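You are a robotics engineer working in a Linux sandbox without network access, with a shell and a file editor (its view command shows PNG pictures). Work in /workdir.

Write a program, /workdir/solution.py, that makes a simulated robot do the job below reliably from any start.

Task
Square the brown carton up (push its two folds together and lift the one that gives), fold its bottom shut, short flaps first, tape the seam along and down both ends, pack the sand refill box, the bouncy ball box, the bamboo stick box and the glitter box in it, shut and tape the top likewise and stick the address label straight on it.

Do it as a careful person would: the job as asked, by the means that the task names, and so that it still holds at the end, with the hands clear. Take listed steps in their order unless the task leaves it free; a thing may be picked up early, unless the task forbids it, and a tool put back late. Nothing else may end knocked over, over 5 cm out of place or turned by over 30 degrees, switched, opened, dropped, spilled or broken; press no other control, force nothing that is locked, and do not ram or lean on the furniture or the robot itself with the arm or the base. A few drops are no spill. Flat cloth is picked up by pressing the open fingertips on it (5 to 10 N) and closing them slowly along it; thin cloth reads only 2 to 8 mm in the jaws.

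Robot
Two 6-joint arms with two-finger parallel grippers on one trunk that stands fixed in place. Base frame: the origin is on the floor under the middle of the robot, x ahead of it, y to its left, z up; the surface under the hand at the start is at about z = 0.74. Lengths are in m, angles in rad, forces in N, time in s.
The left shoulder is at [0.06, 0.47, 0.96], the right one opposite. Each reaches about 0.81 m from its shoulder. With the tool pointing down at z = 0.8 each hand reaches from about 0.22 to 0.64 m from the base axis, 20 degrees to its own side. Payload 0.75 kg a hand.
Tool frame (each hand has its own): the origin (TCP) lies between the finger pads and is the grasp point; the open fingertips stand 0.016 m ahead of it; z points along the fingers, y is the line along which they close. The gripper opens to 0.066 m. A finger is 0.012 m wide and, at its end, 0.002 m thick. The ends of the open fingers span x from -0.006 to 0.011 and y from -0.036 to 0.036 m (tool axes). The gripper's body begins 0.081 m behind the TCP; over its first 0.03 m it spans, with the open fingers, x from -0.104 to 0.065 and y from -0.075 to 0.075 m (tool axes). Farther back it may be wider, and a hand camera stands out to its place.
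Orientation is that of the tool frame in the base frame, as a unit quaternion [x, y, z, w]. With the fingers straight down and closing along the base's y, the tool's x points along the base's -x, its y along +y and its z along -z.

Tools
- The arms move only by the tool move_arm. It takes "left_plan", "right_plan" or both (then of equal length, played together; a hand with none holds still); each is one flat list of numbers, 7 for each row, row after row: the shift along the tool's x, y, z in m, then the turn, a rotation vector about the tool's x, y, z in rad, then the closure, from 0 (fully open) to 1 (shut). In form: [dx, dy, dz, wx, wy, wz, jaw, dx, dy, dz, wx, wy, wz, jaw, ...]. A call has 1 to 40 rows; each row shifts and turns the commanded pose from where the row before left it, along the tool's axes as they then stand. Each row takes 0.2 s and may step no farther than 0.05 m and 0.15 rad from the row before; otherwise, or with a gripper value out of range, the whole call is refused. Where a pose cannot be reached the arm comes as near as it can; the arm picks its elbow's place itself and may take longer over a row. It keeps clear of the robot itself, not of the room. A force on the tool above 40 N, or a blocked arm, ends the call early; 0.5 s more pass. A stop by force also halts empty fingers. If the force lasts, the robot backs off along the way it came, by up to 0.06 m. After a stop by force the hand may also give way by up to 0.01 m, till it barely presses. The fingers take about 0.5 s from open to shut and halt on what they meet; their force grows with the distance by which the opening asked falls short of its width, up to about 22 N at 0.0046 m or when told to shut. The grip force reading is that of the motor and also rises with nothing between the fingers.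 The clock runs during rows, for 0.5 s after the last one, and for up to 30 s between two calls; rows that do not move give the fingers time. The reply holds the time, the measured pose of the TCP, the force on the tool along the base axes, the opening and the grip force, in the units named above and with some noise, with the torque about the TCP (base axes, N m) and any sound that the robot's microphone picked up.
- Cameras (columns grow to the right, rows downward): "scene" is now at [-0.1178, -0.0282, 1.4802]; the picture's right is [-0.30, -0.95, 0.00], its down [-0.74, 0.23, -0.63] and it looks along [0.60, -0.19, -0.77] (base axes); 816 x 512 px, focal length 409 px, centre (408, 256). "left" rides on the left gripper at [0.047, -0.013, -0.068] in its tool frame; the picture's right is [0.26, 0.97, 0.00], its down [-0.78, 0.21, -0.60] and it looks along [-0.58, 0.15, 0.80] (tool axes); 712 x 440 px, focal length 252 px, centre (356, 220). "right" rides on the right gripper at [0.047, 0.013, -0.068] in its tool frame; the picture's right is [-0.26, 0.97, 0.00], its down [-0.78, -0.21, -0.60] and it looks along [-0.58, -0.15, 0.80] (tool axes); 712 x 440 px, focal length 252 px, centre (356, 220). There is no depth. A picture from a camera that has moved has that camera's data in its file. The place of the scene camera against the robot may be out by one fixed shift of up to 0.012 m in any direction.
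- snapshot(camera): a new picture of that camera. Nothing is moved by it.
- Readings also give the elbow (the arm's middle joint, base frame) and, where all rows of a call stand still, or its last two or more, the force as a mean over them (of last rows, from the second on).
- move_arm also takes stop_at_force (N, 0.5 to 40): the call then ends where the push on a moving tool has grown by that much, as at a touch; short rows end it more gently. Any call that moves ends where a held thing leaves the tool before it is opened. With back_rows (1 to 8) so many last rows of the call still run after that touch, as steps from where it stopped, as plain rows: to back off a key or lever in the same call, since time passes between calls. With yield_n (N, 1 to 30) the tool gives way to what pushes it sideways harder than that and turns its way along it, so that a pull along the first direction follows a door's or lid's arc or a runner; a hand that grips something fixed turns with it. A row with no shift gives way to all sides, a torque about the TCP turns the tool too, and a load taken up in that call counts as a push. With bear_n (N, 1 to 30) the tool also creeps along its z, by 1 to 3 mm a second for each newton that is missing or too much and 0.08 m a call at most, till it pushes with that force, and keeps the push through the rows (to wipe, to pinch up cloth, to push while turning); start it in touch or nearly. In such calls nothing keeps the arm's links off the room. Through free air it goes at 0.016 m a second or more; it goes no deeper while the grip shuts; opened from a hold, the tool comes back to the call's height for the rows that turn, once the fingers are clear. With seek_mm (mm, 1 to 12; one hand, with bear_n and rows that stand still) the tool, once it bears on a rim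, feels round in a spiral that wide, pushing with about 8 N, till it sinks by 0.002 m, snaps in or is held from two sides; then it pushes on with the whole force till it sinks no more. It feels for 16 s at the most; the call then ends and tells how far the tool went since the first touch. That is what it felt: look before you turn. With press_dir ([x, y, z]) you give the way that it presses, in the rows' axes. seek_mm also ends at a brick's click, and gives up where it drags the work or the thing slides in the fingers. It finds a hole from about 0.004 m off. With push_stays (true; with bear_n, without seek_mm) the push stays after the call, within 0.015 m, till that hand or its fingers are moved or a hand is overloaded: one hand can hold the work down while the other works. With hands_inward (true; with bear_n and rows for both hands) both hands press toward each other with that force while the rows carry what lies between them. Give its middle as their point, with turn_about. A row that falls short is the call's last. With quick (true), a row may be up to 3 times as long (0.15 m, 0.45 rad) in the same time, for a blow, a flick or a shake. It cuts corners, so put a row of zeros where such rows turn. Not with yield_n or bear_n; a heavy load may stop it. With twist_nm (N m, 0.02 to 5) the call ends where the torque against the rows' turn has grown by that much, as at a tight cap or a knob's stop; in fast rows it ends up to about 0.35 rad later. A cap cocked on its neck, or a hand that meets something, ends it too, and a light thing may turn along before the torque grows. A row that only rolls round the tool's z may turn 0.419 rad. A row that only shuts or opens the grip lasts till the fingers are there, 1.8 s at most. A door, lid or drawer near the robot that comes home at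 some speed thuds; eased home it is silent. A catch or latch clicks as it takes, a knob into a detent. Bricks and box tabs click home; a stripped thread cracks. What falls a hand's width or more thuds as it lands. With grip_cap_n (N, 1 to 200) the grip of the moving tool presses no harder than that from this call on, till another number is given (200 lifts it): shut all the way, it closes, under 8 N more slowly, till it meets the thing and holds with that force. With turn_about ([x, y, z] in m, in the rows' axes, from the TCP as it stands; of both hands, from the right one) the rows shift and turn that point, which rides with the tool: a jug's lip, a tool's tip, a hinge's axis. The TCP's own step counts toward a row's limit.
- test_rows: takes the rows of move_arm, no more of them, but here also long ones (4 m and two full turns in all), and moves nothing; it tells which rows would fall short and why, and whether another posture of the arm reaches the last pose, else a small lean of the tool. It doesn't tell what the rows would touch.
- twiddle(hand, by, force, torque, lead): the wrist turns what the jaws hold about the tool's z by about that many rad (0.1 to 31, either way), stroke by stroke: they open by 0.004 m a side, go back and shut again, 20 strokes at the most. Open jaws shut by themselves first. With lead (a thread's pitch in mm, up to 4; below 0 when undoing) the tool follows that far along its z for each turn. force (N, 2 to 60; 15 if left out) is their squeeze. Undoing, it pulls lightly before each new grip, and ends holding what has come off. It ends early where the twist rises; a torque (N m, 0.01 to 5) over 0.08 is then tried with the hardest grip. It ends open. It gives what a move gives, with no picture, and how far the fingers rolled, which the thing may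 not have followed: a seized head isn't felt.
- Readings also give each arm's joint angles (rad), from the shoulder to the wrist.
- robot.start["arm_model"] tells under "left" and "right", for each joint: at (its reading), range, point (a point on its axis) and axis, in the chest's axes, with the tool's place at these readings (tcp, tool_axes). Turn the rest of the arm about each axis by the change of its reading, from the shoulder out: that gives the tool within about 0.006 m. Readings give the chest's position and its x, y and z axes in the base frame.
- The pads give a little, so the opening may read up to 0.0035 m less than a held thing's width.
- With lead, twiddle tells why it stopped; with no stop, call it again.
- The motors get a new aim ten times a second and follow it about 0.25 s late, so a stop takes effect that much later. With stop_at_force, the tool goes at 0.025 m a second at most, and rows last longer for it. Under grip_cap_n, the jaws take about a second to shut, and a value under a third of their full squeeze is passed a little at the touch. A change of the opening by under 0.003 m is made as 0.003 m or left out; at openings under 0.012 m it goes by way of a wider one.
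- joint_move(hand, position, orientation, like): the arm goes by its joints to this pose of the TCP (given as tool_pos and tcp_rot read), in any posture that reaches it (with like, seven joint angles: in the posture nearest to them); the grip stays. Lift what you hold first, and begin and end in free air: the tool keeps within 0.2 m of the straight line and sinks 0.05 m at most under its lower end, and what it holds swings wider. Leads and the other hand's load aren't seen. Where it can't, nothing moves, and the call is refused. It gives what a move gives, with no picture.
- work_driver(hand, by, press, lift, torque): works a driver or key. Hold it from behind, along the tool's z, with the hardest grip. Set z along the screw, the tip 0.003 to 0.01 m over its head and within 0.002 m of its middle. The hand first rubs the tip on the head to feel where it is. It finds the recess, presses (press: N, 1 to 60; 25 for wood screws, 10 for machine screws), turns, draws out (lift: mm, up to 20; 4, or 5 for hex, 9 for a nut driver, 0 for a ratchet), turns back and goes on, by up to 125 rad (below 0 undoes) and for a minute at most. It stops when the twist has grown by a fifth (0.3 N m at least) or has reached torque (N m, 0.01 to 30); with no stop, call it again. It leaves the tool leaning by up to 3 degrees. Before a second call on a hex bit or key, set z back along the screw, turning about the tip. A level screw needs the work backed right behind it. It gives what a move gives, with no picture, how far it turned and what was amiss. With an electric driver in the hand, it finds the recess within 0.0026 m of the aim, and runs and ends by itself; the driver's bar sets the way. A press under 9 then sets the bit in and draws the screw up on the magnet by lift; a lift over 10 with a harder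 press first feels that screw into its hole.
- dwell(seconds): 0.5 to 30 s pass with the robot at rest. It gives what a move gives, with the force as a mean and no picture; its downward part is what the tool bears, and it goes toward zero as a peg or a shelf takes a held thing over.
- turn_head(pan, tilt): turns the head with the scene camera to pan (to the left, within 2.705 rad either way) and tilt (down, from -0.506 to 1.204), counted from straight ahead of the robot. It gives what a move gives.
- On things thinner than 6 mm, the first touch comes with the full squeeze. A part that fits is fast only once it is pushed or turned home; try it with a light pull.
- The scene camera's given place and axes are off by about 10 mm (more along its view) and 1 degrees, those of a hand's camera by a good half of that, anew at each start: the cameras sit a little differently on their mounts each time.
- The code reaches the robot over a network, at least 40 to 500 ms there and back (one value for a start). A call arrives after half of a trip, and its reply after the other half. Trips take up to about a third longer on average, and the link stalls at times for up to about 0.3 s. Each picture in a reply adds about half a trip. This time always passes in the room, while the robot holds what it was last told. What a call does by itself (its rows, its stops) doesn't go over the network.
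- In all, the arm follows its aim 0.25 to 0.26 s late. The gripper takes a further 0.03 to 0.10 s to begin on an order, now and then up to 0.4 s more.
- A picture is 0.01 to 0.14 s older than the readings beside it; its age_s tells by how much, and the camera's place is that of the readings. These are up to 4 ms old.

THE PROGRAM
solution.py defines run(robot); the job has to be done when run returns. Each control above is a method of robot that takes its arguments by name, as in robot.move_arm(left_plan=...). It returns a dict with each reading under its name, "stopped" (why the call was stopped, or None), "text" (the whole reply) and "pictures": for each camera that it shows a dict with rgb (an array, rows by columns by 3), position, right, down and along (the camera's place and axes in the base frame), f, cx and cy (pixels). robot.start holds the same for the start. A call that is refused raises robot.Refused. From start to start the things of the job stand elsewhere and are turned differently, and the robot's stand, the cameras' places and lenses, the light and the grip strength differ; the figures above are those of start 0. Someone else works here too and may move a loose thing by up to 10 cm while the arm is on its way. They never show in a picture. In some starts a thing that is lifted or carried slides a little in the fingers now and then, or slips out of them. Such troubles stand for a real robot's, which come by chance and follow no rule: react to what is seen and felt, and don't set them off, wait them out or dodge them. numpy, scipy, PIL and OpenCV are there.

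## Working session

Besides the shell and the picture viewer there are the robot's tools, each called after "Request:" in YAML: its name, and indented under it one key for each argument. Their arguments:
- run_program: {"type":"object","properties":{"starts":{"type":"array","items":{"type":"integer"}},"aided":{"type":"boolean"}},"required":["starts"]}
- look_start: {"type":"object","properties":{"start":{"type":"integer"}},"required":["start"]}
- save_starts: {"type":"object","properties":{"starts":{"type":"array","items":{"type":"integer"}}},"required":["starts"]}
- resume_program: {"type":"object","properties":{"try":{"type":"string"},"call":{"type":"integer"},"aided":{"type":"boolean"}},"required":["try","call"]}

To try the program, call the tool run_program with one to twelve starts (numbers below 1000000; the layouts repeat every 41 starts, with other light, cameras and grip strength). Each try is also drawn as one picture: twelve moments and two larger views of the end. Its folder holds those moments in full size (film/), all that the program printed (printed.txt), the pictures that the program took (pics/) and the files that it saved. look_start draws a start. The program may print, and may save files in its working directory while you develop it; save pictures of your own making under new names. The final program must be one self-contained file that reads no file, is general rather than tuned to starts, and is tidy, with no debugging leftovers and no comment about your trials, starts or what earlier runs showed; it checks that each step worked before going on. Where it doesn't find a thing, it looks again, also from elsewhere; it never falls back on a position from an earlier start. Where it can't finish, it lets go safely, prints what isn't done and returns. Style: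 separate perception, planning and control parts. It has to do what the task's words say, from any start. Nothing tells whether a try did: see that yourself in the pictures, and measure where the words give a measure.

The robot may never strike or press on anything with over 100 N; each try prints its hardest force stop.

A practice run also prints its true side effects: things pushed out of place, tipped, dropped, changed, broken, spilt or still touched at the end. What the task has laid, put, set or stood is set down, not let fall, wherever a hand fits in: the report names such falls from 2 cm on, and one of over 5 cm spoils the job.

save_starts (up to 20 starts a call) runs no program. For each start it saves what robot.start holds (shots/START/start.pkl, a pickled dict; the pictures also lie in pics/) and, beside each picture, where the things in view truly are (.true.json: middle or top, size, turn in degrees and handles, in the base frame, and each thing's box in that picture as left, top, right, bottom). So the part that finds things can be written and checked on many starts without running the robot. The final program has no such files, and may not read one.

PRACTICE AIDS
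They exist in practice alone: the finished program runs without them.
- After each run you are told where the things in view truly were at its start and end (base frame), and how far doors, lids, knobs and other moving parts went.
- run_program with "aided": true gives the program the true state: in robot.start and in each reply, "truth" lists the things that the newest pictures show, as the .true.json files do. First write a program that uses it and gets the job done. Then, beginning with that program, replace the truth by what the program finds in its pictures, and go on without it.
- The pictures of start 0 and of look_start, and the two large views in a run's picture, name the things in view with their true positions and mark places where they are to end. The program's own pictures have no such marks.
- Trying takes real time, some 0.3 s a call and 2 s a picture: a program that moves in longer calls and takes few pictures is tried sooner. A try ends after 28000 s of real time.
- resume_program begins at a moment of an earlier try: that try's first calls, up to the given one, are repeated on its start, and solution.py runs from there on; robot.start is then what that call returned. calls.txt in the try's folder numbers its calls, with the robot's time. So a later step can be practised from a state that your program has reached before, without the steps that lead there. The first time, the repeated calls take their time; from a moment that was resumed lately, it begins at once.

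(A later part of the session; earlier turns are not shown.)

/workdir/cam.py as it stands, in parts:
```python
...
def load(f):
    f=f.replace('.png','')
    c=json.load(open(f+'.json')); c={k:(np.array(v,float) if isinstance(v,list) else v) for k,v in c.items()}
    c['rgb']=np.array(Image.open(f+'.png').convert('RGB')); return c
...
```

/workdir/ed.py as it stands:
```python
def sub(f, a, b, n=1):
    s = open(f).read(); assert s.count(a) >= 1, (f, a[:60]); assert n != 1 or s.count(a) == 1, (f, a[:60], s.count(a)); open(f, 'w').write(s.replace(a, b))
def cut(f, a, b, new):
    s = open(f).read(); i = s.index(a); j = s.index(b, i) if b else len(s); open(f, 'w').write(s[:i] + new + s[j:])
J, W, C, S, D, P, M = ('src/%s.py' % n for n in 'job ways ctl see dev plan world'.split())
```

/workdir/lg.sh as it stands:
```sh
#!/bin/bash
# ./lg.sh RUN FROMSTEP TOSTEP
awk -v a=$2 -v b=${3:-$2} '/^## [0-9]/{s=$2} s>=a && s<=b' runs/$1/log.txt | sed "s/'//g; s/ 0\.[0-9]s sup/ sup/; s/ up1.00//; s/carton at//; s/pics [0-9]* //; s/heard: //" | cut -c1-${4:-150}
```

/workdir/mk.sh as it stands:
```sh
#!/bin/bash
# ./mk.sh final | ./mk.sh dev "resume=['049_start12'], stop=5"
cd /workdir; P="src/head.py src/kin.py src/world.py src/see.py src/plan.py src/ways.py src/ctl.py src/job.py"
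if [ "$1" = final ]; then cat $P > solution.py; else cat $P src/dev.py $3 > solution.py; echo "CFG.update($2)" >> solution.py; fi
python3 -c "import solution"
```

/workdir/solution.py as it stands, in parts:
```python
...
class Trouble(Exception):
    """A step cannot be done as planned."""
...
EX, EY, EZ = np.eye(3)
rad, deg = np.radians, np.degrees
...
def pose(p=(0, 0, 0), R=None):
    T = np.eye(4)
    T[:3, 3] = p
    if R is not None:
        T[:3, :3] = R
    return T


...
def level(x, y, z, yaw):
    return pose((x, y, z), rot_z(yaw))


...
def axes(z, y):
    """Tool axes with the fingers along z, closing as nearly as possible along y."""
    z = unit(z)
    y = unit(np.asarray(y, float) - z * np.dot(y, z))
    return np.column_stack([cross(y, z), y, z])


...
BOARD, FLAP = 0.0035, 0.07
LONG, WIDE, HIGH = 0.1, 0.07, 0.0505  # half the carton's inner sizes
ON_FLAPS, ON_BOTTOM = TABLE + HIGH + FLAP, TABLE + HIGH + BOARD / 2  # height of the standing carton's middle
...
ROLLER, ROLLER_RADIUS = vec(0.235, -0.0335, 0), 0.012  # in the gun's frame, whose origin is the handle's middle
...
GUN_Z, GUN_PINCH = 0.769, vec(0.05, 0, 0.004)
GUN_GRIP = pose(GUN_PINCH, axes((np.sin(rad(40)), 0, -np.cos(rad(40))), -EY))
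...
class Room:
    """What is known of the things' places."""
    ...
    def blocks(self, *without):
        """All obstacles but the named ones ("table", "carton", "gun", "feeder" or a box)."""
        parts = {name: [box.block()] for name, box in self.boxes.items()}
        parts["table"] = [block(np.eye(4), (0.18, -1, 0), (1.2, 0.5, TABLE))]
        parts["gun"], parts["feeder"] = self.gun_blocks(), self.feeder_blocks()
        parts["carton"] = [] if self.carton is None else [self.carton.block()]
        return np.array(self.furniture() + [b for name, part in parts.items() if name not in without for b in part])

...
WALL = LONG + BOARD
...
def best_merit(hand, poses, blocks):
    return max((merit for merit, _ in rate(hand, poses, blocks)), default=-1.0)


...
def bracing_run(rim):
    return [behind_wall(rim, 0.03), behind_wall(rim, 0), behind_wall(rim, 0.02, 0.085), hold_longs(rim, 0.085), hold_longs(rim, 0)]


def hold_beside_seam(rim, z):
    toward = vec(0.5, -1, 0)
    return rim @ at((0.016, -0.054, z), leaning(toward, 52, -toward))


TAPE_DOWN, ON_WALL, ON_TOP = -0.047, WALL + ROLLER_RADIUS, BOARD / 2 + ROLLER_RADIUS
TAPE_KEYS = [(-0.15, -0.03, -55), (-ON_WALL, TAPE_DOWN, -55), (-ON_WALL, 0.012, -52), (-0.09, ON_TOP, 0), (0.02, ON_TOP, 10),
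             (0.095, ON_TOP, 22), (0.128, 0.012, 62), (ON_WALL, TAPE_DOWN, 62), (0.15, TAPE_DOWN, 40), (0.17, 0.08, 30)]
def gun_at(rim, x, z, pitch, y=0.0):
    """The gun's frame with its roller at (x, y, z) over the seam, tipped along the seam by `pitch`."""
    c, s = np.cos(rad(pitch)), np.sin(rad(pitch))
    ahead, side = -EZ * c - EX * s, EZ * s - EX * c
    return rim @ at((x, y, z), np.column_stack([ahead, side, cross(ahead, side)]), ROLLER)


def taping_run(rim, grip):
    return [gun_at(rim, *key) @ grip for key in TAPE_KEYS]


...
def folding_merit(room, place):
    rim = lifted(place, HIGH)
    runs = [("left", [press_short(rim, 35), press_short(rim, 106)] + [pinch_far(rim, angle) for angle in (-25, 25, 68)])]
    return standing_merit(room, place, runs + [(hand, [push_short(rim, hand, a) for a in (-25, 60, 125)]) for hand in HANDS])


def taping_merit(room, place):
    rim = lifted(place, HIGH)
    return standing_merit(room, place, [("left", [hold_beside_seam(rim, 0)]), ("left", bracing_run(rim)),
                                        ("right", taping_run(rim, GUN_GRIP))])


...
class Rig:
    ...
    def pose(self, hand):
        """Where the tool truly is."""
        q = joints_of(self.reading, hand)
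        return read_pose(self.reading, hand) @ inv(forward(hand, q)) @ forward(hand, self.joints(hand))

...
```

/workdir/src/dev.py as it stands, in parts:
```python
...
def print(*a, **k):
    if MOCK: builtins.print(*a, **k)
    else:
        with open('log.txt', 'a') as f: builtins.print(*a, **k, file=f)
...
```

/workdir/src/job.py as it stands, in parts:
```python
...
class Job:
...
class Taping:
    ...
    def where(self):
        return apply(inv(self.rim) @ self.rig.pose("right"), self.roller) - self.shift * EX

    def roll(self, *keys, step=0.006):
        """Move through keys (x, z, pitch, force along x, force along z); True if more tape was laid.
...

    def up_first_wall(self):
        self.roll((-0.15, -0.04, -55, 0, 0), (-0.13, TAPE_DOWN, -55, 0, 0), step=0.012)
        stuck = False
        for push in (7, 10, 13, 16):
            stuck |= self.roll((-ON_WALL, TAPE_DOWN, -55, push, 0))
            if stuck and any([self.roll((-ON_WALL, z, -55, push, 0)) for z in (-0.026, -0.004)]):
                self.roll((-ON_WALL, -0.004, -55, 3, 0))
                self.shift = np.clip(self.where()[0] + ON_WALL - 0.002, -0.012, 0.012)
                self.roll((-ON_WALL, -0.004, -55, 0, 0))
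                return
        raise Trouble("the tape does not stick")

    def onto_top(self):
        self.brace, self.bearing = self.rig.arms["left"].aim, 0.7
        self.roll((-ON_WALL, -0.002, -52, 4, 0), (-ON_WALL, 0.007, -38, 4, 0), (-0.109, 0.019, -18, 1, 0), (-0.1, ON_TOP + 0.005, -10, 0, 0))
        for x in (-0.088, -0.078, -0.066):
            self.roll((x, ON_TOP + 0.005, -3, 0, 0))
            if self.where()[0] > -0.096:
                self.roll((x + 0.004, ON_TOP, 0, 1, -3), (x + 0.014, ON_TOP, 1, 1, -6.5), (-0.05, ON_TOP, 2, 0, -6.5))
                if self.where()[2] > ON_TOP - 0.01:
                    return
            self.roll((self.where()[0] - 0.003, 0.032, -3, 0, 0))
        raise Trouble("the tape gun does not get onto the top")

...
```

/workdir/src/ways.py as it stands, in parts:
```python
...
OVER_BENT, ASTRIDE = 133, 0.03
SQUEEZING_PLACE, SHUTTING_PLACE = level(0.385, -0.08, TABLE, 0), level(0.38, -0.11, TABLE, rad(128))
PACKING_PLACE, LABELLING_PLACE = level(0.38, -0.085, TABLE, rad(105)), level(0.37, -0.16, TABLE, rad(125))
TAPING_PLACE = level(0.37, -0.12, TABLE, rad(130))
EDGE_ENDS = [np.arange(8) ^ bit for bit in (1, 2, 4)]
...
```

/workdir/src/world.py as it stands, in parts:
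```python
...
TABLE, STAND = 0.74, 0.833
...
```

```bash
cd /workdir && cat src/plan.py && cat > r3.py <<'E'
from solution import *
from builtins import print
import solution as S, sys
room = Room(); room.leaflet_front = 0.62; blocks = room.blocks('carton', 'gun')
def grip(t): return pose(GUN_PINCH, axes((np.sin(rad(t)), 0, -np.cos(rad(t))), -EY))
p, down = -66, -0.04
keys = [(-0.15, -0.025, p), (-ON_WALL, down, p), (-ON_WALL, -0.004, p)] + TAPE_KEYS[3:]
for z, nm in ((ON_BOTTOM, 'top'), (ON_FLAPS, 'bottom')):
  for t in (36, 40):
    for x in (0.35, 0.38, 0.41):
        row = ''
        for y in (-0.09, -0.12, -0.15):
            row += f' | y{y}:' + ' '.join('%4.1f' % best_merit('right', [gun_at(level(x, y, z + HIGH, rad(a)), *k) @ grip(t) for k in keys], blocks) for a in (115, 120, 125, 130, 135))
        print(nm, t, x, row)
E
timeout 500 python3 r3.py
```

```text
# -------------------------------------------------- planning: ways of the arms

HAND_BALLS = np.array(
    [[0, s * y, z, r] for s in (1, -1) for y, z, r in ((0.033, 0.012, 0.004), (0.04, -0.03, 0.018), (0.055, -0.10, 0.024))]
    + [[0, 0, 0.012, 0.004], [0, 0, -0.105, 0.03], [0, 0, -0.15, 0.036], [0, 0, -0.2, 0.042],
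       [0.05, 0, -0.08, 0.018], [-0.05, 0, -0.105, 0.022], [-0.082, 0, -0.11, 0.028]])
FINGERTIPS, HAND_BODY = [0, 3, 6], [2, 5, 7, 8, 9, 10, 11, 12]
SINGULAR = 0.22
STIFFNESS = vec(200, 200, 300, 60, 60, 20)


def arm_balls(hand, q, load=None):
    """Balls (x, y, z, radius) that cover the hand, what it holds, and the forearm."""
    T, elbow, wrist, _ = chain(hand, q)
    own = HAND_BALLS if load is None else np.vstack([HAND_BALLS, load])
    forearm = [[*(wrist + (elbow - wrist) * s), 0.04] for s in (0.25, 0.5, 0.75, 1)]
    return np.vstack([np.column_stack([apply(T, own[:, :3]), own[:, 3]]), forearm])


def distances(balls, blocks):
    """The distance of each ball from the nearest obstacle."""
    local = balls[:, :3] @ blocks[:, :3, :3].transpose(0, 2, 1) + blocks[:, None, :3, 3]
    out = np.abs(local) - blocks[:, None, 3, :3]
    return (np.linalg.norm(np.maximum(out, 0), axis=2) + np.minimum(out.max(axis=2), 0)).min(axis=0) - balls[:, 3]


def clearance(points, blocks):
    points = np.reshape(points, (-1, 3))
    return distances(np.column_stack([points, np.zeros(len(points))]), blocks).min()


def separation(a, b):
    return (np.linalg.norm(a[:, None, :3] - b[None, :, :3], axis=2) - a[:, None, 3] - b[None, :, 3]).min()


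def ease(way):
    """How well postures keep from the joints' ends, the straight wrist and the stretched elbow: 1 is ample."""
    q = np.atleast_2d(way)
    return min((q - JOINT_LOW).min() / 0.2, (JOINT_HIGH - q).min() / 0.2, (np.abs(q[:, 4]).min() - 0.15) / 0.2,
               (q[:, 2].min() - 0.5) / 0.5)


def follow(hand, poses, q):
    """Joint angles along a close run of poses, beginning at q; None if the arm cannot follow."""
    way = [q]
    for T in poses:
        q = inverse(hand, T, way[-1])
        if q is None or np.abs(q - way[-1]).max() > 0.8 or q[4] * way[-1][4] < 0:
            return None
        way.append(q)
    return way


def rate(hand, poses, blocks):
    """Merit (1 is ample, 0 is just possible) and first joint angles of each posture that can follow the poses."""
    if not all(postures(hand, T) for T in poses):
        return []
    run, found = through(poses, 0.04, 0.16), []
    for q in postures(hand, poses[0]):
        way = follow(hand, run, q)
        if way is not None:
            balls = np.array([arm_balls(hand, q) for q in way])
            balls[:, FINGERTIPS, 3] -= 0.012
            over_table = (balls[:, HAND_BODY, 2] - balls[:, HAND_BODY, 3]).min() - TABLE
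            found.append((min(ease(way), distances(balls.reshape(-1, 4), blocks).min() / 0.02, over_table / 0.012, 1.0), way[0]))
    return found


def choose(hand, options, blocks, near=None):
    """The best of the options (key, poses), listed by preference, as (merit, key, first joint angles)."""
    best, best_worth = (-np.inf, None, None), -np.inf
    for i, (key, poses) in enumerate(options):
        handicap = 0.5 * i / max(len(options), 8)
        if 1 - handicap <= best_worth:
            break
        for merit, q in rate(hand, poses, blocks):
            detour = 0 if near is None else 0.02 * np.abs(q - near).sum() + 0.1 * (q[4] * near[4] < 0)
            worth = merit - handicap - detour - (merit <= 0)
            if worth > best_worth:
                best, best_worth = (merit, key, q), worth
    return best


def between(corners, step=0.07):
    """Joint angles along straight lines in joint space."""
    return [corners[0]] + [a + (b - a) * s for a, b in zip(corners, corners[1:])
                           for s in np.linspace(0, 1, 2 + int(np.abs(b - a).max() / step))[1:]]


def free_way(hand, start, goal, blocks, other, load=None, wanted=0.025):
    """Corners of a joint path that keeps clear of the obstacles and of the other arm's balls."""
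    def room(q):
        balls = arm_balls(hand, q, load)
        return min(distances(balls, blocks).min(), separation(balls, other) - 0.01)

    def raised(q, by):
        return np.clip(q + by * vec(0, -1, 0.25, 0, 0, 0), JOINT_LOW + 0.05, JOINT_HIGH - 0.05)

    def risen(q, by):
        if by == 0:
            return q
        way = follow(hand, steps(forward(hand, q), shifted(forward(hand, q), by * EZ)), q)
        return way[-1] if way and ease(way[-1]) > 0 else raised(q, 2.2 * by)

    ends = room(start), room(goal)
    best = (-np.inf, None)
    for a, b, c in sorted(product((0, 0.06, 0.14), (0, 0.06, 0.14), (0, 0.3, 0.7)), key=lambda k: np.dot(k, (1, 1, 0.4))):
        first, last = risen(start, a), risen(goal, b)
        middle = [raised((first + last) / 2, c)]
        if start[4] * goal[4] < 0:
            middle = [np.r_[middle[0][:4], (SINGULAR + 0.05) * np.sign(q[4]), middle[0][5]] for q in (start, goal)]
        corners = [start, first, *middle, last, goal]
        way = np.array(between(corners))
        moved = [np.abs(way - q).max(axis=1) for q in (start, goal)]
        needed = np.minimum(wanted, np.minimum(ends[0] + 0.04 * moved[0], ends[1] + 0.04 * moved[1]) - 0.004)
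        spare = min(room(q) - n for q, n in zip(way, needed))
        best = max(best, (spare, corners), key=lambda k: k[0])
        if spare >= 0:
            break
    if best[0] < -0.02:
        raise Trouble(f"there is no free way for the {hand} arm")
    return best[1]


def pushing(hand, q, point, force):
    """The aim with which a point of the tool, held up at posture q, pushes with a force."""
    T, elbow, wrist, joint_axes = chain(hand, q)
    levers = apply(T, point) - np.array([SHOULDER[hand]] * 2 + [elbow] + [wrist] * 3)
    return q + np.cross(joint_axes, levers) @ force / STIFFNESS
top 36 0.35  | y-0.09:-1.0 -1.0 -1.0  0.6 -0.5 | y-0.12:-1.0 -1.0  0.6  0.6 -0.5 | y-0.15:-1.0 -1.0  0.6  0.6 -0.5
top 36 0.38  | y-0.09:-1.0 -1.0 -0.1 -0.5 -2.0 | y-0.12:-1.0 -1.0  0.6 -0.5 -2.0 | y-0.15:-1.0  0.6  0.6 -0.5 -2.0
top 36 0.41  | y-0.09:-1.0 -1.0 -0.3 -1.9 -3.5 | y-0.12:-1.0 -0.0 -0.3 -1.9 -3.5 | y-0.15:-1.0  0.6 -0.3 -1.9 -3.5
top 40 0.35  | y-0.09:-1.0 -1.0 -1.0  0.4 -0.9 | y-0.12:-1.0 -1.0  0.4  0.6 -0.9 | y-0.15:-1.0  0.5  1.0  0.6 -0.9
top 40 0.38  | y-0.09:-1.0 -1.0 -1.0 -0.9 -2.4 | y-0.12:-1.0 -1.0  0.5 -0.9 -2.4 | y-0.15:-1.0  0.5  0.8 -0.9 -2.4
top 40 0.41  | y-0.09:-1.0 -1.0 -1.0 -2.3 -3.9 | y-0.12:-1.0 -1.0 -0.7 -2.3 -3.9 | y-0.15:-1.0  0.5 -0.7 -2.3 -3.9
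bottom 36 0.35  | y-0.09:-1.0 -1.0 -1.0  0.4  0.1 | y-0.12:-1.0 -1.0  0.4  0.9  0.1 | y-0.15:-1.0  0.5  1.0  1.0  0.1
bottom 36 0.38  | y-0.09:-1.0 -1.0 -1.0  0.2 -1.3 | y-0.12:-1.0 -1.0  0.5  0.2 -1.3 | y-0.15:-1.0  0.5  1.0  0.2 -1.3
bottom 36 0.41  | y-0.09:-1.0 -1.0 -1.0 -1.3 -2.8 | y-0.12:-1.0 -1.0  0.4 -1.3 -2.8 | y-0.15:-1.0  0.5  0.4 -1.3 -2.8
bottom 40 0.35  | y-0.09:-1.0 -1.0 -1.0 -0.0 -0.3 | y-0.12:-1.0 -1.0  0.0  0.7 -0.3 | y-0.15:-1.0  0.1  0.7  1.0 -0.3
bottom 40 0.38  | y-0.09:-1.0 -1.0 -1.0 -0.2 -1.7 | y-0.12:-1.0 -1.0  0.1 -0.2 -1.7 | y-0.15:-1.0  0.1  0.7 -0.2 -1.7
bottom 40 0.41  | y-0.09:-1.0 -1.0 -1.0 -1.7 -3.2 | y-0.12:-1.0 -1.0 -0.0 -1.7 -3.2 | y-0.15:-1.0  0.1 -0.0 -1.7 -3.2
```

```bash
cd /workdir && python3 - <<'E'
from ed import *
sub(W, "TAPE_DOWN, ON_WALL, ON_TOP = -0.047, WALL + ROLLER_RADIUS, BOARD / 2 + ROLLER_RADIUS\nTAPE_KEYS = [(-0.15, -0.03, -55), (-ON_WALL, TAPE_DOWN, -55), (-ON_WALL, 0.012, -52),",
 "TAPE_FROM, TAPE_DOWN, CLIMB = -0.041, -0.047, -66  # where the strip begins and ends below the rim; the gun's pitch on the first wall\nON_WALL, ON_TOP = WALL + ROLLER_RADIUS, BOARD / 2 + ROLLER_RADIUS\nTAPE_KEYS = [(-0.15, -0.025, CLIMB), (-ON_WALL, TAPE_FROM, CLIMB), (-ON_WALL, 0, CLIMB),")
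cut(J, "    def up_first_wall(self):", "    def onto_top(self):", '''    def up_first_wall(self):
        self.roll((-0.15, -0.033, CLIMB, 0, 0), (-0.13, TAPE_FROM, CLIMB, 0, 0), step=0.012)
        stuck = False
        for push in (7, 10, 13, 16):
            stuck |= self.roll((-ON_WALL, TAPE_FROM, CLIMB, push, 0))
            if stuck and any([self.roll((-ON_WALL, z, CLIMB, push, 0)) for z in (-0.022, -0.004)]):
                self.roll((-ON_WALL, -0.004, CLIMB, 3, 0))
                self.shift = np.clip(self.where()[0] + ON_WALL - 0.002, -0.012, 0.012)
                self.roll((-ON_WALL, -0.004, CLIMB, 0, 0))
                return
        raise Trouble("the tape does not stick")

''')
sub(J, "self.roll((-ON_WALL, -0.002, -52, 4, 0), (-ON_WALL, 0.007, -38, 4, 0),", "self.roll((-ON_WALL, -0.002, -60, 4, 0), (-ON_WALL, 0.007, -40, 4, 0),")
E
sed -n '/def up_first_wall/,/def along_top/p' src/job.py; ./mk.sh final; cat > r4.py <<'E'
from solution import *
from builtins import print
room = Room(); room.leaflet_front = 0.61; room.table_front = 0.27
for z, nm in ((ON_BOTTOM, 'top'), (ON_FLAPS, 'bottom')):
    for x in (0.35, 0.37, 0.39):
        row = ''
        for y in (-0.12, -0.14, -0.16, -0.18):
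            row += f' | y{y}:' + ' '.join('%4.1f/%4.1f' % (folding_merit(room, level(x, y, z, rad(a))), taping_merit(room, level(x, y, z, rad(a)))) for a in (120, 125, 130))
        print(nm, x, row)
E
timeout 550 python3 r4.py
```

```text
    def up_first_wall(self):
        self.roll((-0.15, -0.033, CLIMB, 0, 0), (-0.13, TAPE_FROM, CLIMB, 0, 0), step=0.012)
        stuck = False
        for push in (7, 10, 13, 16):
            stuck |= self.roll((-ON_WALL, TAPE_FROM, CLIMB, push, 0))
            if stuck and any([self.roll((-ON_WALL, z, CLIMB, push, 0)) for z in (-0.022, -0.004)]):
                self.roll((-ON_WALL, -0.004, CLIMB, 3, 0))
                self.shift = np.clip(self.where()[0] + ON_WALL - 0.002, -0.012, 0.012)
                self.roll((-ON_WALL, -0.004, CLIMB, 0, 0))
                return
        raise Trouble("the tape does not stick")

    def onto_top(self):
        self.brace, self.bearing = self.rig.arms["left"].aim, 0.7
        self.roll((-ON_WALL, -0.002, -60, 4, 0), (-ON_WALL, 0.007, -40, 4, 0), (-0.109, 0.019, -18, 1, 0), (-0.1, ON_TOP + 0.005, -10, 0, 0))
        for x in (-0.088, -0.078, -0.066):
            self.roll((x, ON_TOP + 0.005, -3, 0, 0))
            if self.where()[0] > -0.096:
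                self.roll((x + 0.004, ON_TOP, 0, 1, -3), (x + 0.014, ON_TOP, 1, 1, -6.5), (-0.05, ON_TOP, 2, 0, -6.5))
                if self.where()[2] > ON_TOP - 0.01:
                    return
            self.roll((self.where()[0] - 0.003, 0.032, -3, 0, 0))
        raise Trouble("the tape gun does not get onto the top")

    def along_top(self):
top 0.35  | y-0.12: 0.5/-1.0  0.4/ 0.2  0.3/-0.6 | y-0.14: 0.5/-1.0  0.4/ 0.2  0.3/-0.6 | y-0.16: 0.5/-1.0  0.4/ 0.1  0.3/-0.6 | y-0.18: 0.5/-1.0  0.4/-1.0  0.3/-0.6
top 0.37  | y-0.12:-1.0/-1.0  0.7/ 0.3  0.7/-0.9 | y-0.14: 0.2/-1.0  0.7/ 0.1  0.7/-0.9 | y-0.16: 0.3/-1.0  0.7/-1.0  0.7/-0.9 | y-0.18: 0.4/-1.0  0.7/-1.0  0.7/-1.0
top 0.39  | y-0.12:-1.0/-1.0  0.8/-0.2  0.7/-1.8 | y-0.14:-1.0/-1.0  0.8/-1.0  0.7/-1.8 | y-0.16:-1.0/-1.0  0.8/-1.0  0.7/-1.0 | y-0.18:-1.0/-1.0  0.8/-1.0  0.7/-1.0
bottom 0.35  | y-0.12: 0.3/-0.1  0.4/ 0.0  0.3/ 0.3 | y-0.14: 0.4/-1.0  0.4/ 0.4  0.3/ 0.3 | y-0.16: 0.3/-1.0  0.4/-0.2  0.3/ 0.3 | y-0.18: 0.1/-1.0  0.4/-1.0  0.3/ 0.0
bottom 0.37  | y-0.12:-1.0/-1.0  0.5/ 0.1  0.8/-0.2 | y-0.14:-1.0/-1.0  0.4/-0.1  0.7/-0.2 | y-0.16: 0.2/-1.0  0.3/-1.0  0.6/-0.2 | y-0.18: 0.0/-1.0  0.2/-1.0  0.5/-1.0
bottom 0.39  | y-0.12:-1.0/-1.0  0.4/-0.2  0.6/-1.2 | y-0.14:-1.0/-1.0  0.3/-1.0  0.5/-1.2 | y-0.16:-1.0/-1.0  0.2/-1.0  0.5/-1.0 | y-0.18:-0.0/-1.0  0.0/-1.0  0.3/-1.0
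```

```bash
cd /workdir && cat > r5.py <<'E'
from solution import *
from builtins import print
import pickle
B = pickle.load(open('v/bounds.pkl','rb')); print({n: np.round(b,2).tolist() for n, b in B.items()})
room = Room(); room.leaflet_front = 0.64; room.table_front = 0.27; blocks = room.blocks('carton', 'gun')
for z, nm in ((ON_BOTTOM, 'top'), (ON_FLAPS, 'bottom')):
    for x in (0.35, 0.37, 0.39):
        row = ''
        for y in (-0.12, -0.15):
            row += f' | y{y}:'
            for a in (120, 125, 130, 135):
                rim = level(x, y, z + HIGH, rad(a))
                row += '  ' + '/'.join('%4.1f' % best_merit(h, run, blocks) for h, run in [("left", [hold_beside_seam(rim, 0)]), ("left", bracing_run(rim)), ("right", taping_run(rim, GUN_GRIP))])
        print(nm, x, row)
E
timeout 550 python3 r5.py
```

```text
{0: [0.22, 0.68, 0.21], 1: [0.24, 0.67, 0.36], 2: [0.22, 0.65, 0.26], 3: [0.25, 0.7, 0.26], 4: [0.24, 0.71, 0.21], 5: [0.24, 0.71, 0.26], 6: [0.29, 0.71, 0.22], 7: [0.24, 0.72, 0.28], 8: [0.22, 0.63, 0.18], 9: [0.24, 0.7, 0.16], 10: [0.25, 0.67, 0.26], 11: [0.24, 0.68, 0.31], 12: [0.25, 0.7, 0.27], 13: [0.25, 0.7, 0.26], 14: [0.22, 0.63, 0.21], 15: [0.25, 0.68, 0.27], 16: [0.25, 0.69, 0.31], 17: [0.22, 0.67, 0.21], 18: [0.25, 0.72, 0.26], 19: [0.25, 0.71, 0.17], 20: [0.24, 0.68, 0.27], 21: [0.25, 0.71, 0.28], 22: [0.21, 0.6, 0.21], 23: [0.24, 0.71, 0.17], 24: [0.25, 0.68, 0.26], 25: [0.25, 0.65, 0.26], 26: [0.29, 0.73, 0.26], 27: [0.24, 0.64, 0.33], 28: [0.25, 0.72, 0.11], 29: [0.25, 0.71, 0.31], 30: [0.25, 0.66, 0.26]}
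top 0.35  | y-0.12:   0.4/ 0.3/-1.0   0.8/ 0.2/ 0.4   1.0/-0.6/ 1.0   1.0/-1.4/ 0.0 | y-0.15:  -1.0/ 0.3/ 0.5   0.3/ 0.2/ 1.0   0.8/-0.6/ 1.0   1.0/-1.4/ 0.0
top 0.37  | y-0.12:  -1.0/ 0.5/-1.0   0.5/ 0.3/ 0.5   0.9/ 0.3/ 0.6   1.0/-0.4/-0.9 | y-0.15:  -1.0/ 0.4/ 0.5  -1.0/ 0.3/ 1.0   0.5/ 0.3/ 0.6   0.9/-0.4/-0.9
top 0.39  | y-0.12:  -1.0/ 0.5/-1.0   0.1/ 0.6/ 0.5   0.6/ 0.4/-0.4   1.0/ 0.3/-1.9 | y-0.15:  -1.0/ 0.3/ 0.5  -1.0/ 0.5/ 1.0  -1.0/ 0.4/-0.4   0.6/ 0.3/-1.9
bottom 0.35  | y-0.12:   0.2/-0.1/-1.0   0.7/ 0.5/ 0.0   1.0/ 1.0/ 0.7   1.0/ 1.0/ 0.7 | y-0.15:  -1.0/-0.1/ 0.1   0.2/ 0.5/ 0.7   0.6/ 1.0/ 1.0   1.0/ 1.0/ 0.7
bottom 0.37  | y-0.12:  -1.0/-0.2/-1.0   0.4/ 0.3/ 0.1   0.8/ 0.8/ 0.7   1.0/ 1.0/-0.3 | y-0.15:  -1.0/-0.3/ 0.1  -1.0/ 0.3/ 0.7   0.3/ 0.9/ 1.0   0.7/ 1.0/-0.3
bottom 0.39  | y-0.12:  -1.0/-0.4/-1.0  -0.2/ 0.0/ 0.1   0.5/ 0.6/ 0.3   0.9/ 1.0/-1.2 | y-0.15:  -1.0/-0.5/ 0.2  -1.0/ 0.1/ 0.7  -1.0/ 0.7/ 0.3   0.4/ 1.0/-1.2
```

View /workdir/start0/pics/000_scene.png

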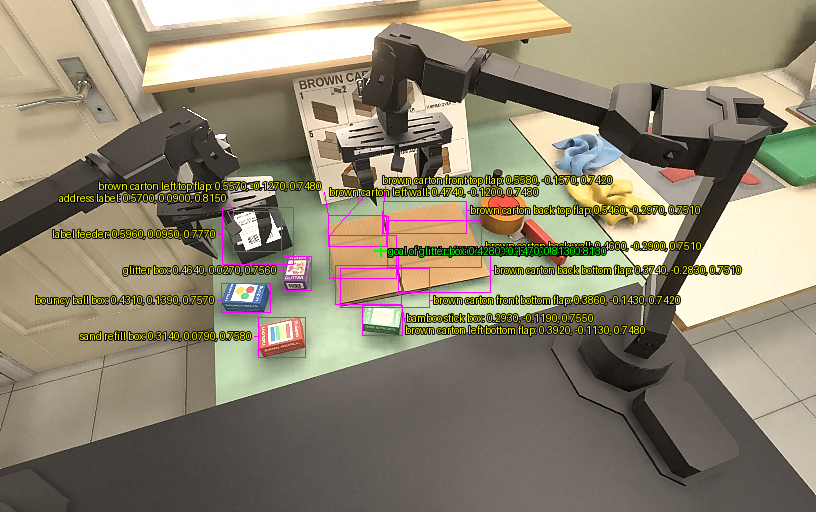

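```bash
cd /workdir && python3 - <<'E'
from ed import *
sub(W, "level(0.38, -0.11, TABLE, rad(128))", "level(0.375, -0.115, TABLE, rad(126))")
sub(W, "TAPING_PLACE = level(0.37, -0.12, TABLE, rad(130))", "TAPING_PLACE = level(0.37, -0.125, TABLE, rad(128))")
E
cat > /tmp/extra.py <<'E'
def _att(s, step):
    try: return step()
    except s.troubles as why: return why
Job.attempt = _att
E
./mk.sh dev "resume=['061_start2'],stop=8,rescue=True,watch=900" /tmp/extra.py
```

```text
(no output)
```

Request:
resume_program:
  try: "061_start2"
  call: 146
  aided: true

```text
start 2: the program ran to its end; ended at 323 s after 56 calls; force stops 0; side effects: order carton back bottom is still touched; order sand is still touched; order sticks is still touched; order balls is still touched; order glitter is still touched; picture: runs/066_start2/film.png
truly, at the start (base frame, m): brown carton middle [0.412, -0.105, 0.742], turned -88.0 degrees; sand refill box middle [0.318, 0.062, 0.758], turned -174.0 degrees; brown carton inside top [0.367, -0.106, 0.813], turned -88.0 degrees; bouncy ball box middle [0.434, 0.172, 0.757], turned -14.0 degrees; bamboo stick box middle [0.302, 0.164, 0.755], turned -118.0 degrees; glitter box middle [0.577, -0.014, 0.756], turned 128.0 degrees; address label middle [0.59, 0.136, 0.815], turned -58.0 degrees; brown carton left bottom flap middle [0.328, -0.078, 0.748], turned to 0.0 degrees (shut 90.0, open 0.0); brown carton front bottom flap middle [0.325, -0.108, 0.742], turned to 0.0 degrees (shut 90.0, open 0.0); brown carton back bottom flap middle [0.331, -0.248, 0.751], turned to 0.0 degrees (shut 90.0, open 0.0); brown carton left wall middle [0.41, -0.074, 0.748], turned to 2.0 degrees (shut 90.0, open 0.0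); brown carton back wall middle [0.418, -0.244, 0.751], turned to 178.0 degrees (shut 90.0, open 0.0); brown carton left top flap middle [0.493, -0.071, 0.748], turned to 0.0 degrees (shut 90.0, open 0.0); label feeder middle [0.612, 0.149, 0.777], turned -58.0 degrees; brown carton front top flap middle [0.498, -0.101, 0.742], turned to 0.0 degrees (shut 90.0, open 0.0); brown carton back top flap middle [0.504, -0.241, 0.751], turned to 0.0 degrees (shut 90.0, open 0.0)
truly, at the end (base frame, m): brown carton middle [0.333, -0.133, 0.861], turned -13.0 degrees; sand refill box middle [-0.022, -0.054, 0.851], turned 90.0 degrees; brown carton inside top [0.349, -0.063, 0.906], turned -13.0 degrees; bouncy ball box middle [-0.023, 0.034, 0.85], turned 90.0 degrees; bamboo stick box middle [0.077, -0.057, 0.848], turned 90.0 degrees; glitter box middle [0.079, 0.037, 0.849], turned -91.0 degrees; address label middle [0.59, 0.136, 0.815], turned -58.0 degrees; brown carton left bottom flap middle [0.285, -0.049, 0.913], turned to 82.3 degrees (shut 90.0, open 0.0); brown carton back bottom flap middle [0.363, -0.01, 0.943], turned to 29.0 degrees (shut 90.0, open 0.0); brown carton front bottom flap middle [0.333, -0.134, 0.948], turned to -1.2 degrees (shut 90.0, open 0.0); brown carton left wall middle [0.251, -0.04, 0.861], turned to 89.0 degrees (shut 90.0, open 0.0); brown carton back wall middle [0.367, 0.007, 0.861], turned to 91.0 degrees (shut 90.0, open 0.0); brown carton right bottom flap middle [0.415, -0.078, 0.911], turned to 85.5 degrees (shut 90.0, open 0.0); brown carton left top flap middle [0.251, -0.04, 0.779], turned to -0.0 degrees (shut 90.0, open 0.0); brown carton back top flap middle [0.367, 0.006, 0.775], turned to 1.1 degrees (shut 90.0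, open 0.0); brown carton right wall middle [0.449, -0.086, 0.861], turned to 89.0 degrees (shut 90.0, open 0.0)
truly, parts that move: brown carton left bottom flap turns from 90 (shut) to 0 (open) degrees: 0 at the start, 0 to 124.6 on the way, 82.3 at the end; brown carton front bottom flap turns from 90 (shut) to 0 (open) degrees: 0 at the start, -9.3 to 0.2 on the way, -1.2 at the end; brown carton back bottom flap turns from 90 (shut) to 0 (open) degrees: 0 at the start, -2.2 to 56.3 on the way, 29 at the end; brown carton left wall turns from 90 (shut) to 0 (open) degrees: 2 at the start, 2 to 93.4 on the way, 89 at the end; brown carton back wall turns from 90 (shut) to 0 (open) degrees: 178 at the start, 86.6 to 178 on the way, 91 at the end; brown carton left top flap turns from 90 (shut) to 0 (open) degrees: 0 at the start, 0 to 0 on the way, -0 at the end; brown carton front top flap turns from 90 (shut) to 0 (open) degrees: 0 at the start, -4.8 to 6.8 on the way, 0.2 at the end; brown carton back top flap turns from 90 (shut) to 0 (open) degrees: 0 at the start, 0 to 1.1 on the way, 1.1 at the end
```

```bash
cd /workdir && ./lg.sh 066_start2 3 8 220; ./lg.sh 065_start2 3 6 220
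```

```text
## 3 stand the carton up: t230 call 146 real 0
t240 slr sup0.82 [387 -79 814] yaw90 up0.00 th92 fl[-0 0 -0 0] err [8 4 -0]0.2 th-0 [0 -0 0 0] 
t253 slr sup0.87 [364 -117 861] yaw129 th89 fl[-0 0 -0 0] err [7 4 -1]0.7 th-0 [1 3 3 0] 
## 4 fold the bottoms short flaps: t253 call 163 real 43
t266 slr sup0.90 [364 -117 862] yaw129 th89 fl[-0 0 -0 0] err [7 4 -1]0.4 th0 [1 3 0 0] 
t281 slr sup0.93 [364 -118 861] yaw130 th89 fl[73 0 74 0] err [8 4 -1]0.5 th-0 [-1 1 -1 1] 
## 5 fold the bottoms long flaps: t281 call 179 real 91
t289 slr sup0.88 [364 -118 861] yaw130 th89 fl[73 0 74 0] err [9 4 -1]1.1 th-0 [-0 -1 -0 -1] 
t322 slr sup0.74 [350 -63 861] yaw167 th89 fl[82 -1 86 29] err [7 3 -1]0.0 th-1 [-1 43 -1 -1] BAD
!! TROUBLE t322 fold the bottoms long flaps the long flaps do not stay down []
## 3 stand the carton up: t230 call 146 real 0
t240 slr sup0.81 [387 -79 814] yaw90 up0.00 th92 fl[-0 0 -0 0] err [8 4 -0]0.2 th0 [0 -0 0 0] 
t253 slr sup0.87 [368 -111 861] yaw131 th90 fl[-0 0 -0 0] err [8 4 -1]0.8 th-0 [1 3 2 0] 
## 4 fold the bottoms short flaps: t253 call 163 real 40
before l[285 -3 858]e[-0 2 -3]F[5 -9 -10]o66 r[472 -213 860]e[-2 1 -1]F[-14 -1 5]o66
recovered 2.4 l[285 -2 858]e[-0 1 0]F[2 -3 -0]o66 r[472 -214 853]e[-2 -0 -9]F[-16 -1 5]o66 t: 255.3
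left_tool_pos: [0.281, 0.0125, 0.862]
left_tcp_rot: [0.102, 0.807, -0.496, 0.303]
left_force: [2.0, -2.7, -0.4]
left_wrist_torque: [0.18, 0.0
t261 slr sup0.89 [368 -111 862] yaw131 th90 fl[-0 0 -0 0] err [7 4 -1]0.5 th-0 [2 3 1 -0] 
t276 slr sup0.91 [369 -111 861] yaw131 th89 fl[71 0 74 0] err [7 4 -1]0.6 th-0 [-0 1 -1 0] 
## 5 fold the bottoms long flaps: t276 call 177 real 70
  t282.8 l[338 57 972]e[-0 -1 -2]F[5 -12 -3]o66 r[364 -148 1000]e[-1 1 -2]F[0 -0 4]o66 
t283 slr sup0.86 [369 -112 861] yaw131 th89 fl[71 0 74 0] err [9 3 -1]1.3 th0 [-0 -0 0 -1] 
  t284.9 l[379 11 941]e[-2 -0 -2]F[-8 9 2]o66 r[368 -152 951]e[-1 1 0]F[0 2 6]o66 
  t285.8 l[381 12 941]e[0 1 -3]F[-0 0 -7]o66 r[370 -153 948]e[0 -0 -2]F[9 9 1]o66 
  t286.6 l[381 10 944]e[0 -1 -0]F[0 -1 -7]o66 r[370 -152 951]e[1 0 1]F[-2 -2 -5]o66 
  t288.8 l[390 -15 912]e[0 -2 6]F[-5 7 5]o66 r[371 -152 953]e[1 0 3]F[-1 -0 -5]o66 
  t291.1 l[391 -16 911]e[1 -2 5]F[-6 8 4]o66 r[358 -139 896]e[1 1 1]F[2 2 7]o66 
  t292.7 l[389 -13 950]e[0 -1 -2]F[0 1 -7]o66 r[358 -139 895]e[1 1 1]F[2 2 7]o66 
  t294.1 l[383 -18 952]e[-5 -5 0]F[-1 -2 -2]o2 r[359 -139 894]e[1 1 0]F[1 2 6]o66 
  t297.0 l[365 -34 949]e[-4 -4 5]F[-5 9 4]o3 r[358 -139 894]e[1 1 -0]F[1 2 4]o66 
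  t298.4 l[365 -34 949]e[-4 -4 5]F[-3 8 4]o3 r[359 -139 1001]e[1 1 -3]F[1 1 -6]o66 
  t300.8 l[357 -41 933]e[-3 -2 8]F[-4 12 9]o2 r[315 -193 960]e[0 -1 1]F[1 0 5]o0 
  t304.9 l[370 -32 930]e[10 7 5]F[3 10 8]o3 r[376 -139 928]e[4 1 15]F[-2 -7 20]o0 
  t309.7 l[372 -31 936]e[7 4 0]F[5 -10 -6]o2 r[377 -140 922]e[5 0 9]F[2 -2 10]o0 
  t312.3 l[370 -32 937]e[5 3 1]F[4 -10 -4]o30 r[376 -140 919]e[4 0 6]F[2 -1 9]o0 
  t313.5 l[316 -4 951]e[2 1 -1]F[4 -12 -6]o30 r[375 -139 917]e[3 1 5]F[1 -1 8]o0 
  t315.3 l[315 -3 951]e[1 1 -1]F[4 -11 -7]o30 r[340 -171 983]e[0 -1 -2]F[9 7 -2]o0 
t315 slr sup0.81 [370 -102 861] yaw137 th91 fl[86 48 87 35] err [8 4 -1]0.1 th-0 [-3 0 -2 0] 
## 6 tape the bottom: t315 call 200 real 125
t321 sr sup0.84 gun moved [2 -3 0]0.4 err [13 1 0]0.6
t338 sl sup0.83 [370 -102 861] yaw137 th91 fl[86 48 87 35] err [8 3 -1]0.5 th-1 [-5 -0 -2 0] 
t338 gun in hand: tilt 39.2 at [45 0 3] o22 f33 true tilt 40.2 (world 89) roller off [1 0 7]
t343 roll [-130 -47] [-55 0 0] at [-131 4 -56] sh0 defl [-1 4 -16] [-0 1 0] False
t344 roll [-116 -47] [-55 7 0] at [-111 5 -46] sh0 defl [-12 3 -18] [1 3 -2] False
t345 roll [-116 -47] [-55 10 0] at [-110 3 -43] sh0 defl [-18 3 -16] [2 4 -1] False
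t346 roll [-116 -47] [-55 13 0] at [-109 3 -44] sh0 defl [-24 3 -18] [3 6 -2] False
t347 roll [-116 -47] [-55 16 0] at [-105 2 -45] sh0 defl [-27 1 -19] [3 7 -2] False
!! TROUBLE t347 tape the bottom the tape does not stick [up_first_wall:2395]
t361 sr sup0.86 gun moved [-3 -8 0]7.9 err [13 1 0]1.5
t371 s sup0.94 [403 -135 862] yaw136 th90 fl[86 43 86 31] err [8 4 -1]0.4 th-0 [-7 4 -1 1] 
t371 s sup0.93 gun moved [-2 2 0]-0.4 err [11 4 0]1.1
t371 s sup0.90 sand r [-11 -53 851] moved [6 2 0]0.1 err [11 1 0]0.1
t371 s sup0.90 bouncy [-13 36 850] moved [4 1 0]-0.3 err [11 2 0]-0.3
t371 s sup0.84 bamboo [93 -55 848] moved [12 0 0]0.3 err [17 2 0]0.3
t371 s sup0.76 glitte [88 39 849] moved [7 4 0]0.3 err [9 2 0]1.3
t378 slr sup0.83 [404 -135 861] yaw135 th90 fl[86 43 86 31] err [8 4 -1]0.7 th-1 [-7 3 -2 1] 
t387 slr sup0.90 [360 -120 861] yaw132 th90 fl[86 43 86 31] err [7 3 -1]0.8 th-1 [-8 2 -3 1] 
t392 sr sup0.86 gun moved [2 -2 0]0.3 err [13 2 0]1.4
t409 sl sup0.90 [360 -120 861] yaw132 th90 fl[86 43 86 31] err [8 3 -1]0.7 th-1 [-9 1 -2 1] 
t409 gun in hand: tilt 37.6 at [47 0 4] o22 f32 true tilt 38.9 (world 88) roller off [1 -0 7]
t414 roll [-130 -47] [-55 0 0] at [-130 6 -53] sh0 defl [0 6 -13] [1 -3 -4] False
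t416 roll [-116 -47] [-55 7 0] at [-110 5 -44] sh0 defl [-10 4 -13] [2 -1 -7] False
t417 roll [-116 -47] [-55 10 0] at [-111 3 -43] sh0 defl [-17 3 -13] [3 -0 -8] False
t418 roll [-116 -47] [-55 13 0] at [-110 2 -44] sh0 defl [-22 2 -14] [4 1 -8] False
t419 roll [-116 -47] [-55 16 0] at [-105 2 -44] sh0 defl [-24 1 -15] [5 3 -6] False
!! TROUBLE t419 tape the bottom the tape does not stick [up_first_wall:2395]
t433 sr sup0.87 gun moved [-1 -8 0]7.8 err [13 2 0]1.3
t443 s sup0.93 [375 -140 861] yaw129 th89 fl[86 40 85 31] err [9 4 -1]0.4 th-0 [-11 2 -1 2] 
t443 s sup0.93 gun moved [-3 2 0]-0.3 err [11 4 0]0.9
t443 s sup0.90 sand r [-11 -53 851] moved [-0 0 0]-0.0 err [11 1 0]0.0
t443 s sup0.90 bouncy [-12 36 850] moved [0 -0 0]0.0 err [12 2 0]-0.2
t443 s sup0.84 bamboo [93 -55 848] moved [-0 0 0]0.0 err [17 2 0]0.4
t443 s sup0.76 glitte [88 39 849] moved [-0 -0 0]-0.1 err [9 2 0]1.2
t450 slr sup0.84 [375 -140 861] yaw129 th89 fl[86 40 85 31] err [8 4 -1]0.6 th-0 [-10 2 -1 1] 
t459 slr sup0.87 [358 -121 861] yaw133 th89 fl[86 40 85 31] err [7 3 -1]0.8 th-1 [-9 2 -3 0] 
t464 sr sup0.86 gun moved [3 -2 0]0.3 err [14 2 0]1.2
t481 sl sup0.90 [358 -121 861] yaw133 th89 fl[86 40 85 31] err [8 3 -1]0.8 th-0 [-9 1 -3 1] 
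t481 gun in hand: tilt 38.1 at [46 -0 3] o22 f33 true tilt 40.1 (world 89) roller off [1 0 5]
t486 roll [-130 -47] [-55 0 0] at [-129 4 -51] sh0 defl [1 4 -11] [0 -0 -2] False
t487 roll [-116 -47] [-55 7 0] at [-111 5 -45] sh0 defl [-11 3 -13] [2 1 -5] False
t488 roll [-116 -47] [-55 10 0] at [-111 2 -43] sh0 defl [-17 1 -12] [3 2 -5] False
t489 roll [-116 -47] [-55 13 0] at [-109 2 -43] sh0 defl [-21 -0 -12] [4 3 -6] False
t490 roll [-116 -47] [-55 16 0] at [-106 2 -44] sh0 defl [-25 -1 -13] [4 4 -6] False
!! TROUBLE t490 tape the bottom the tape does not stick [up_first_wall:2395]
t504 sr sup0.86 gun moved [-4 -2 0]0.6 err [13 2 0]0.8
t514 s sup0.96 [357 -150 861] yaw123 th90 fl[86 38 85 30] err [8 4 -1]0.7 th-0 [-11 3 -1 0] 
t514 s sup0.94 gun moved [-3 2 0]-0.4 err [11 4 0]0.5
t514 s sup0.90 sand r [-11 -53 851] moved [-0 -0 0]0.0 err [11 1 0]0.1
t514 s sup0.90 bouncy [-13 36 850] moved [-0 -0 0]0.0 err [11 2 0]-0.2
t514 s sup0.84 bamboo [93 -55 848] moved [-0 0 0]0.1 err [17 2 0]0.5
t514 s sup0.76 glitte [88 39 849] moved [-0 0 0]0.0 err [9 2 0]1.3
```

View /workdir/runs/066_start2/film.png

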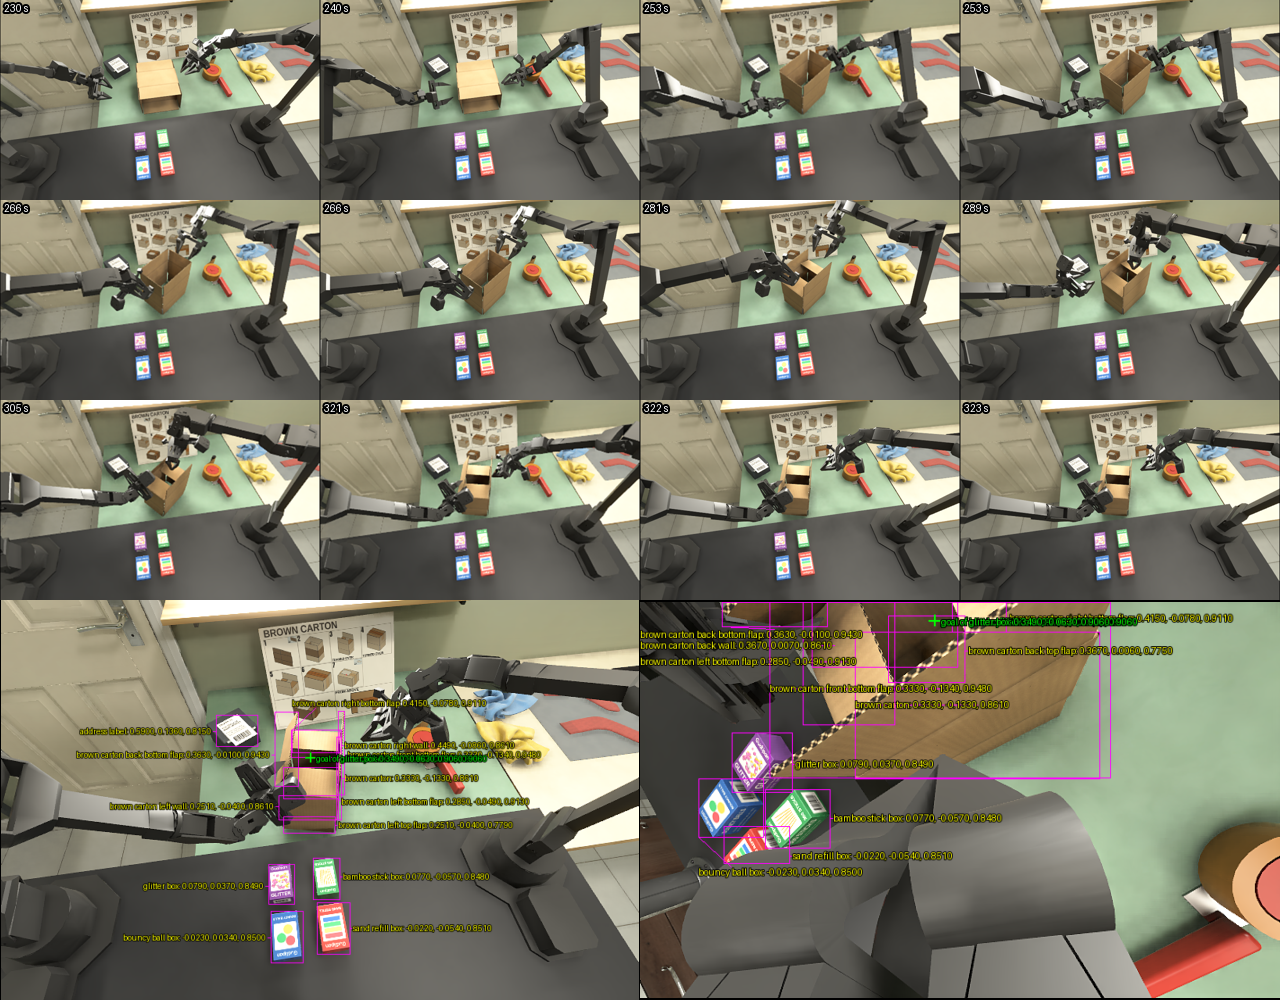

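```bash
cd /workdir && ls runs/066_start2/film; sed -n '175,210p' runs/066_start2/calls.txt | cut -c1-150; python3 - <<'E'
from PIL import Image
import glob
fs = sorted(glob.glob('/workdir/runs/066_start2/film/*'))
ims = [Image.open(f) for f in fs[7:10]]
print(ims[0].size)
W = Image.new('RGB', (1500, 520))
for i, im in enumerate(ims):
    w, h = im.size
    W.paste(im.crop((int(w*0.28), int(h*0.08), int(w*0.68), int(h*0.75))).resize((500, 520), Image.LANCZOS), (500*i, 0))
W.save('/tmp/a.png')
E
```

```text
00_230s.png
01_240s.png
02_253s.png
03_253s.png
04_266s.png
05_266s.png
06_281s.png
07_289s.png
08_305s.png
09_321s.png
10_322s.png
11_323s.png
175 279.6 s dwell
176 281.4 s move_arm
177 281.4 s snapshot
178 281.6 s snapshot
179 282.0 s snapshot
180 289.2 s move_arm
181 289.2 s snapshot
182 289.4 s snapshot
183 289.6 s snapshot
184 291.0 s move_arm
185 291.8 s move_arm
186 292.6 s move_arm
187 294.8 s move_arm
188 297.0 s move_arm
189 298.8 s move_arm
190 300.2 s move_arm
191 303.1 s move_arm
192 304.5 s move_arm
193 306.9 s move_arm
194 311.0 s move_arm
195 314.6 s dwell
196 315.8 s move_arm
197 319.2 s move_arm
198 320.6 s move_arm
199 322.4 s move_arm
200 322.4 s snapshot
201 322.6 s snapshot
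202 322.8 s snapshot
(640, 400)
```

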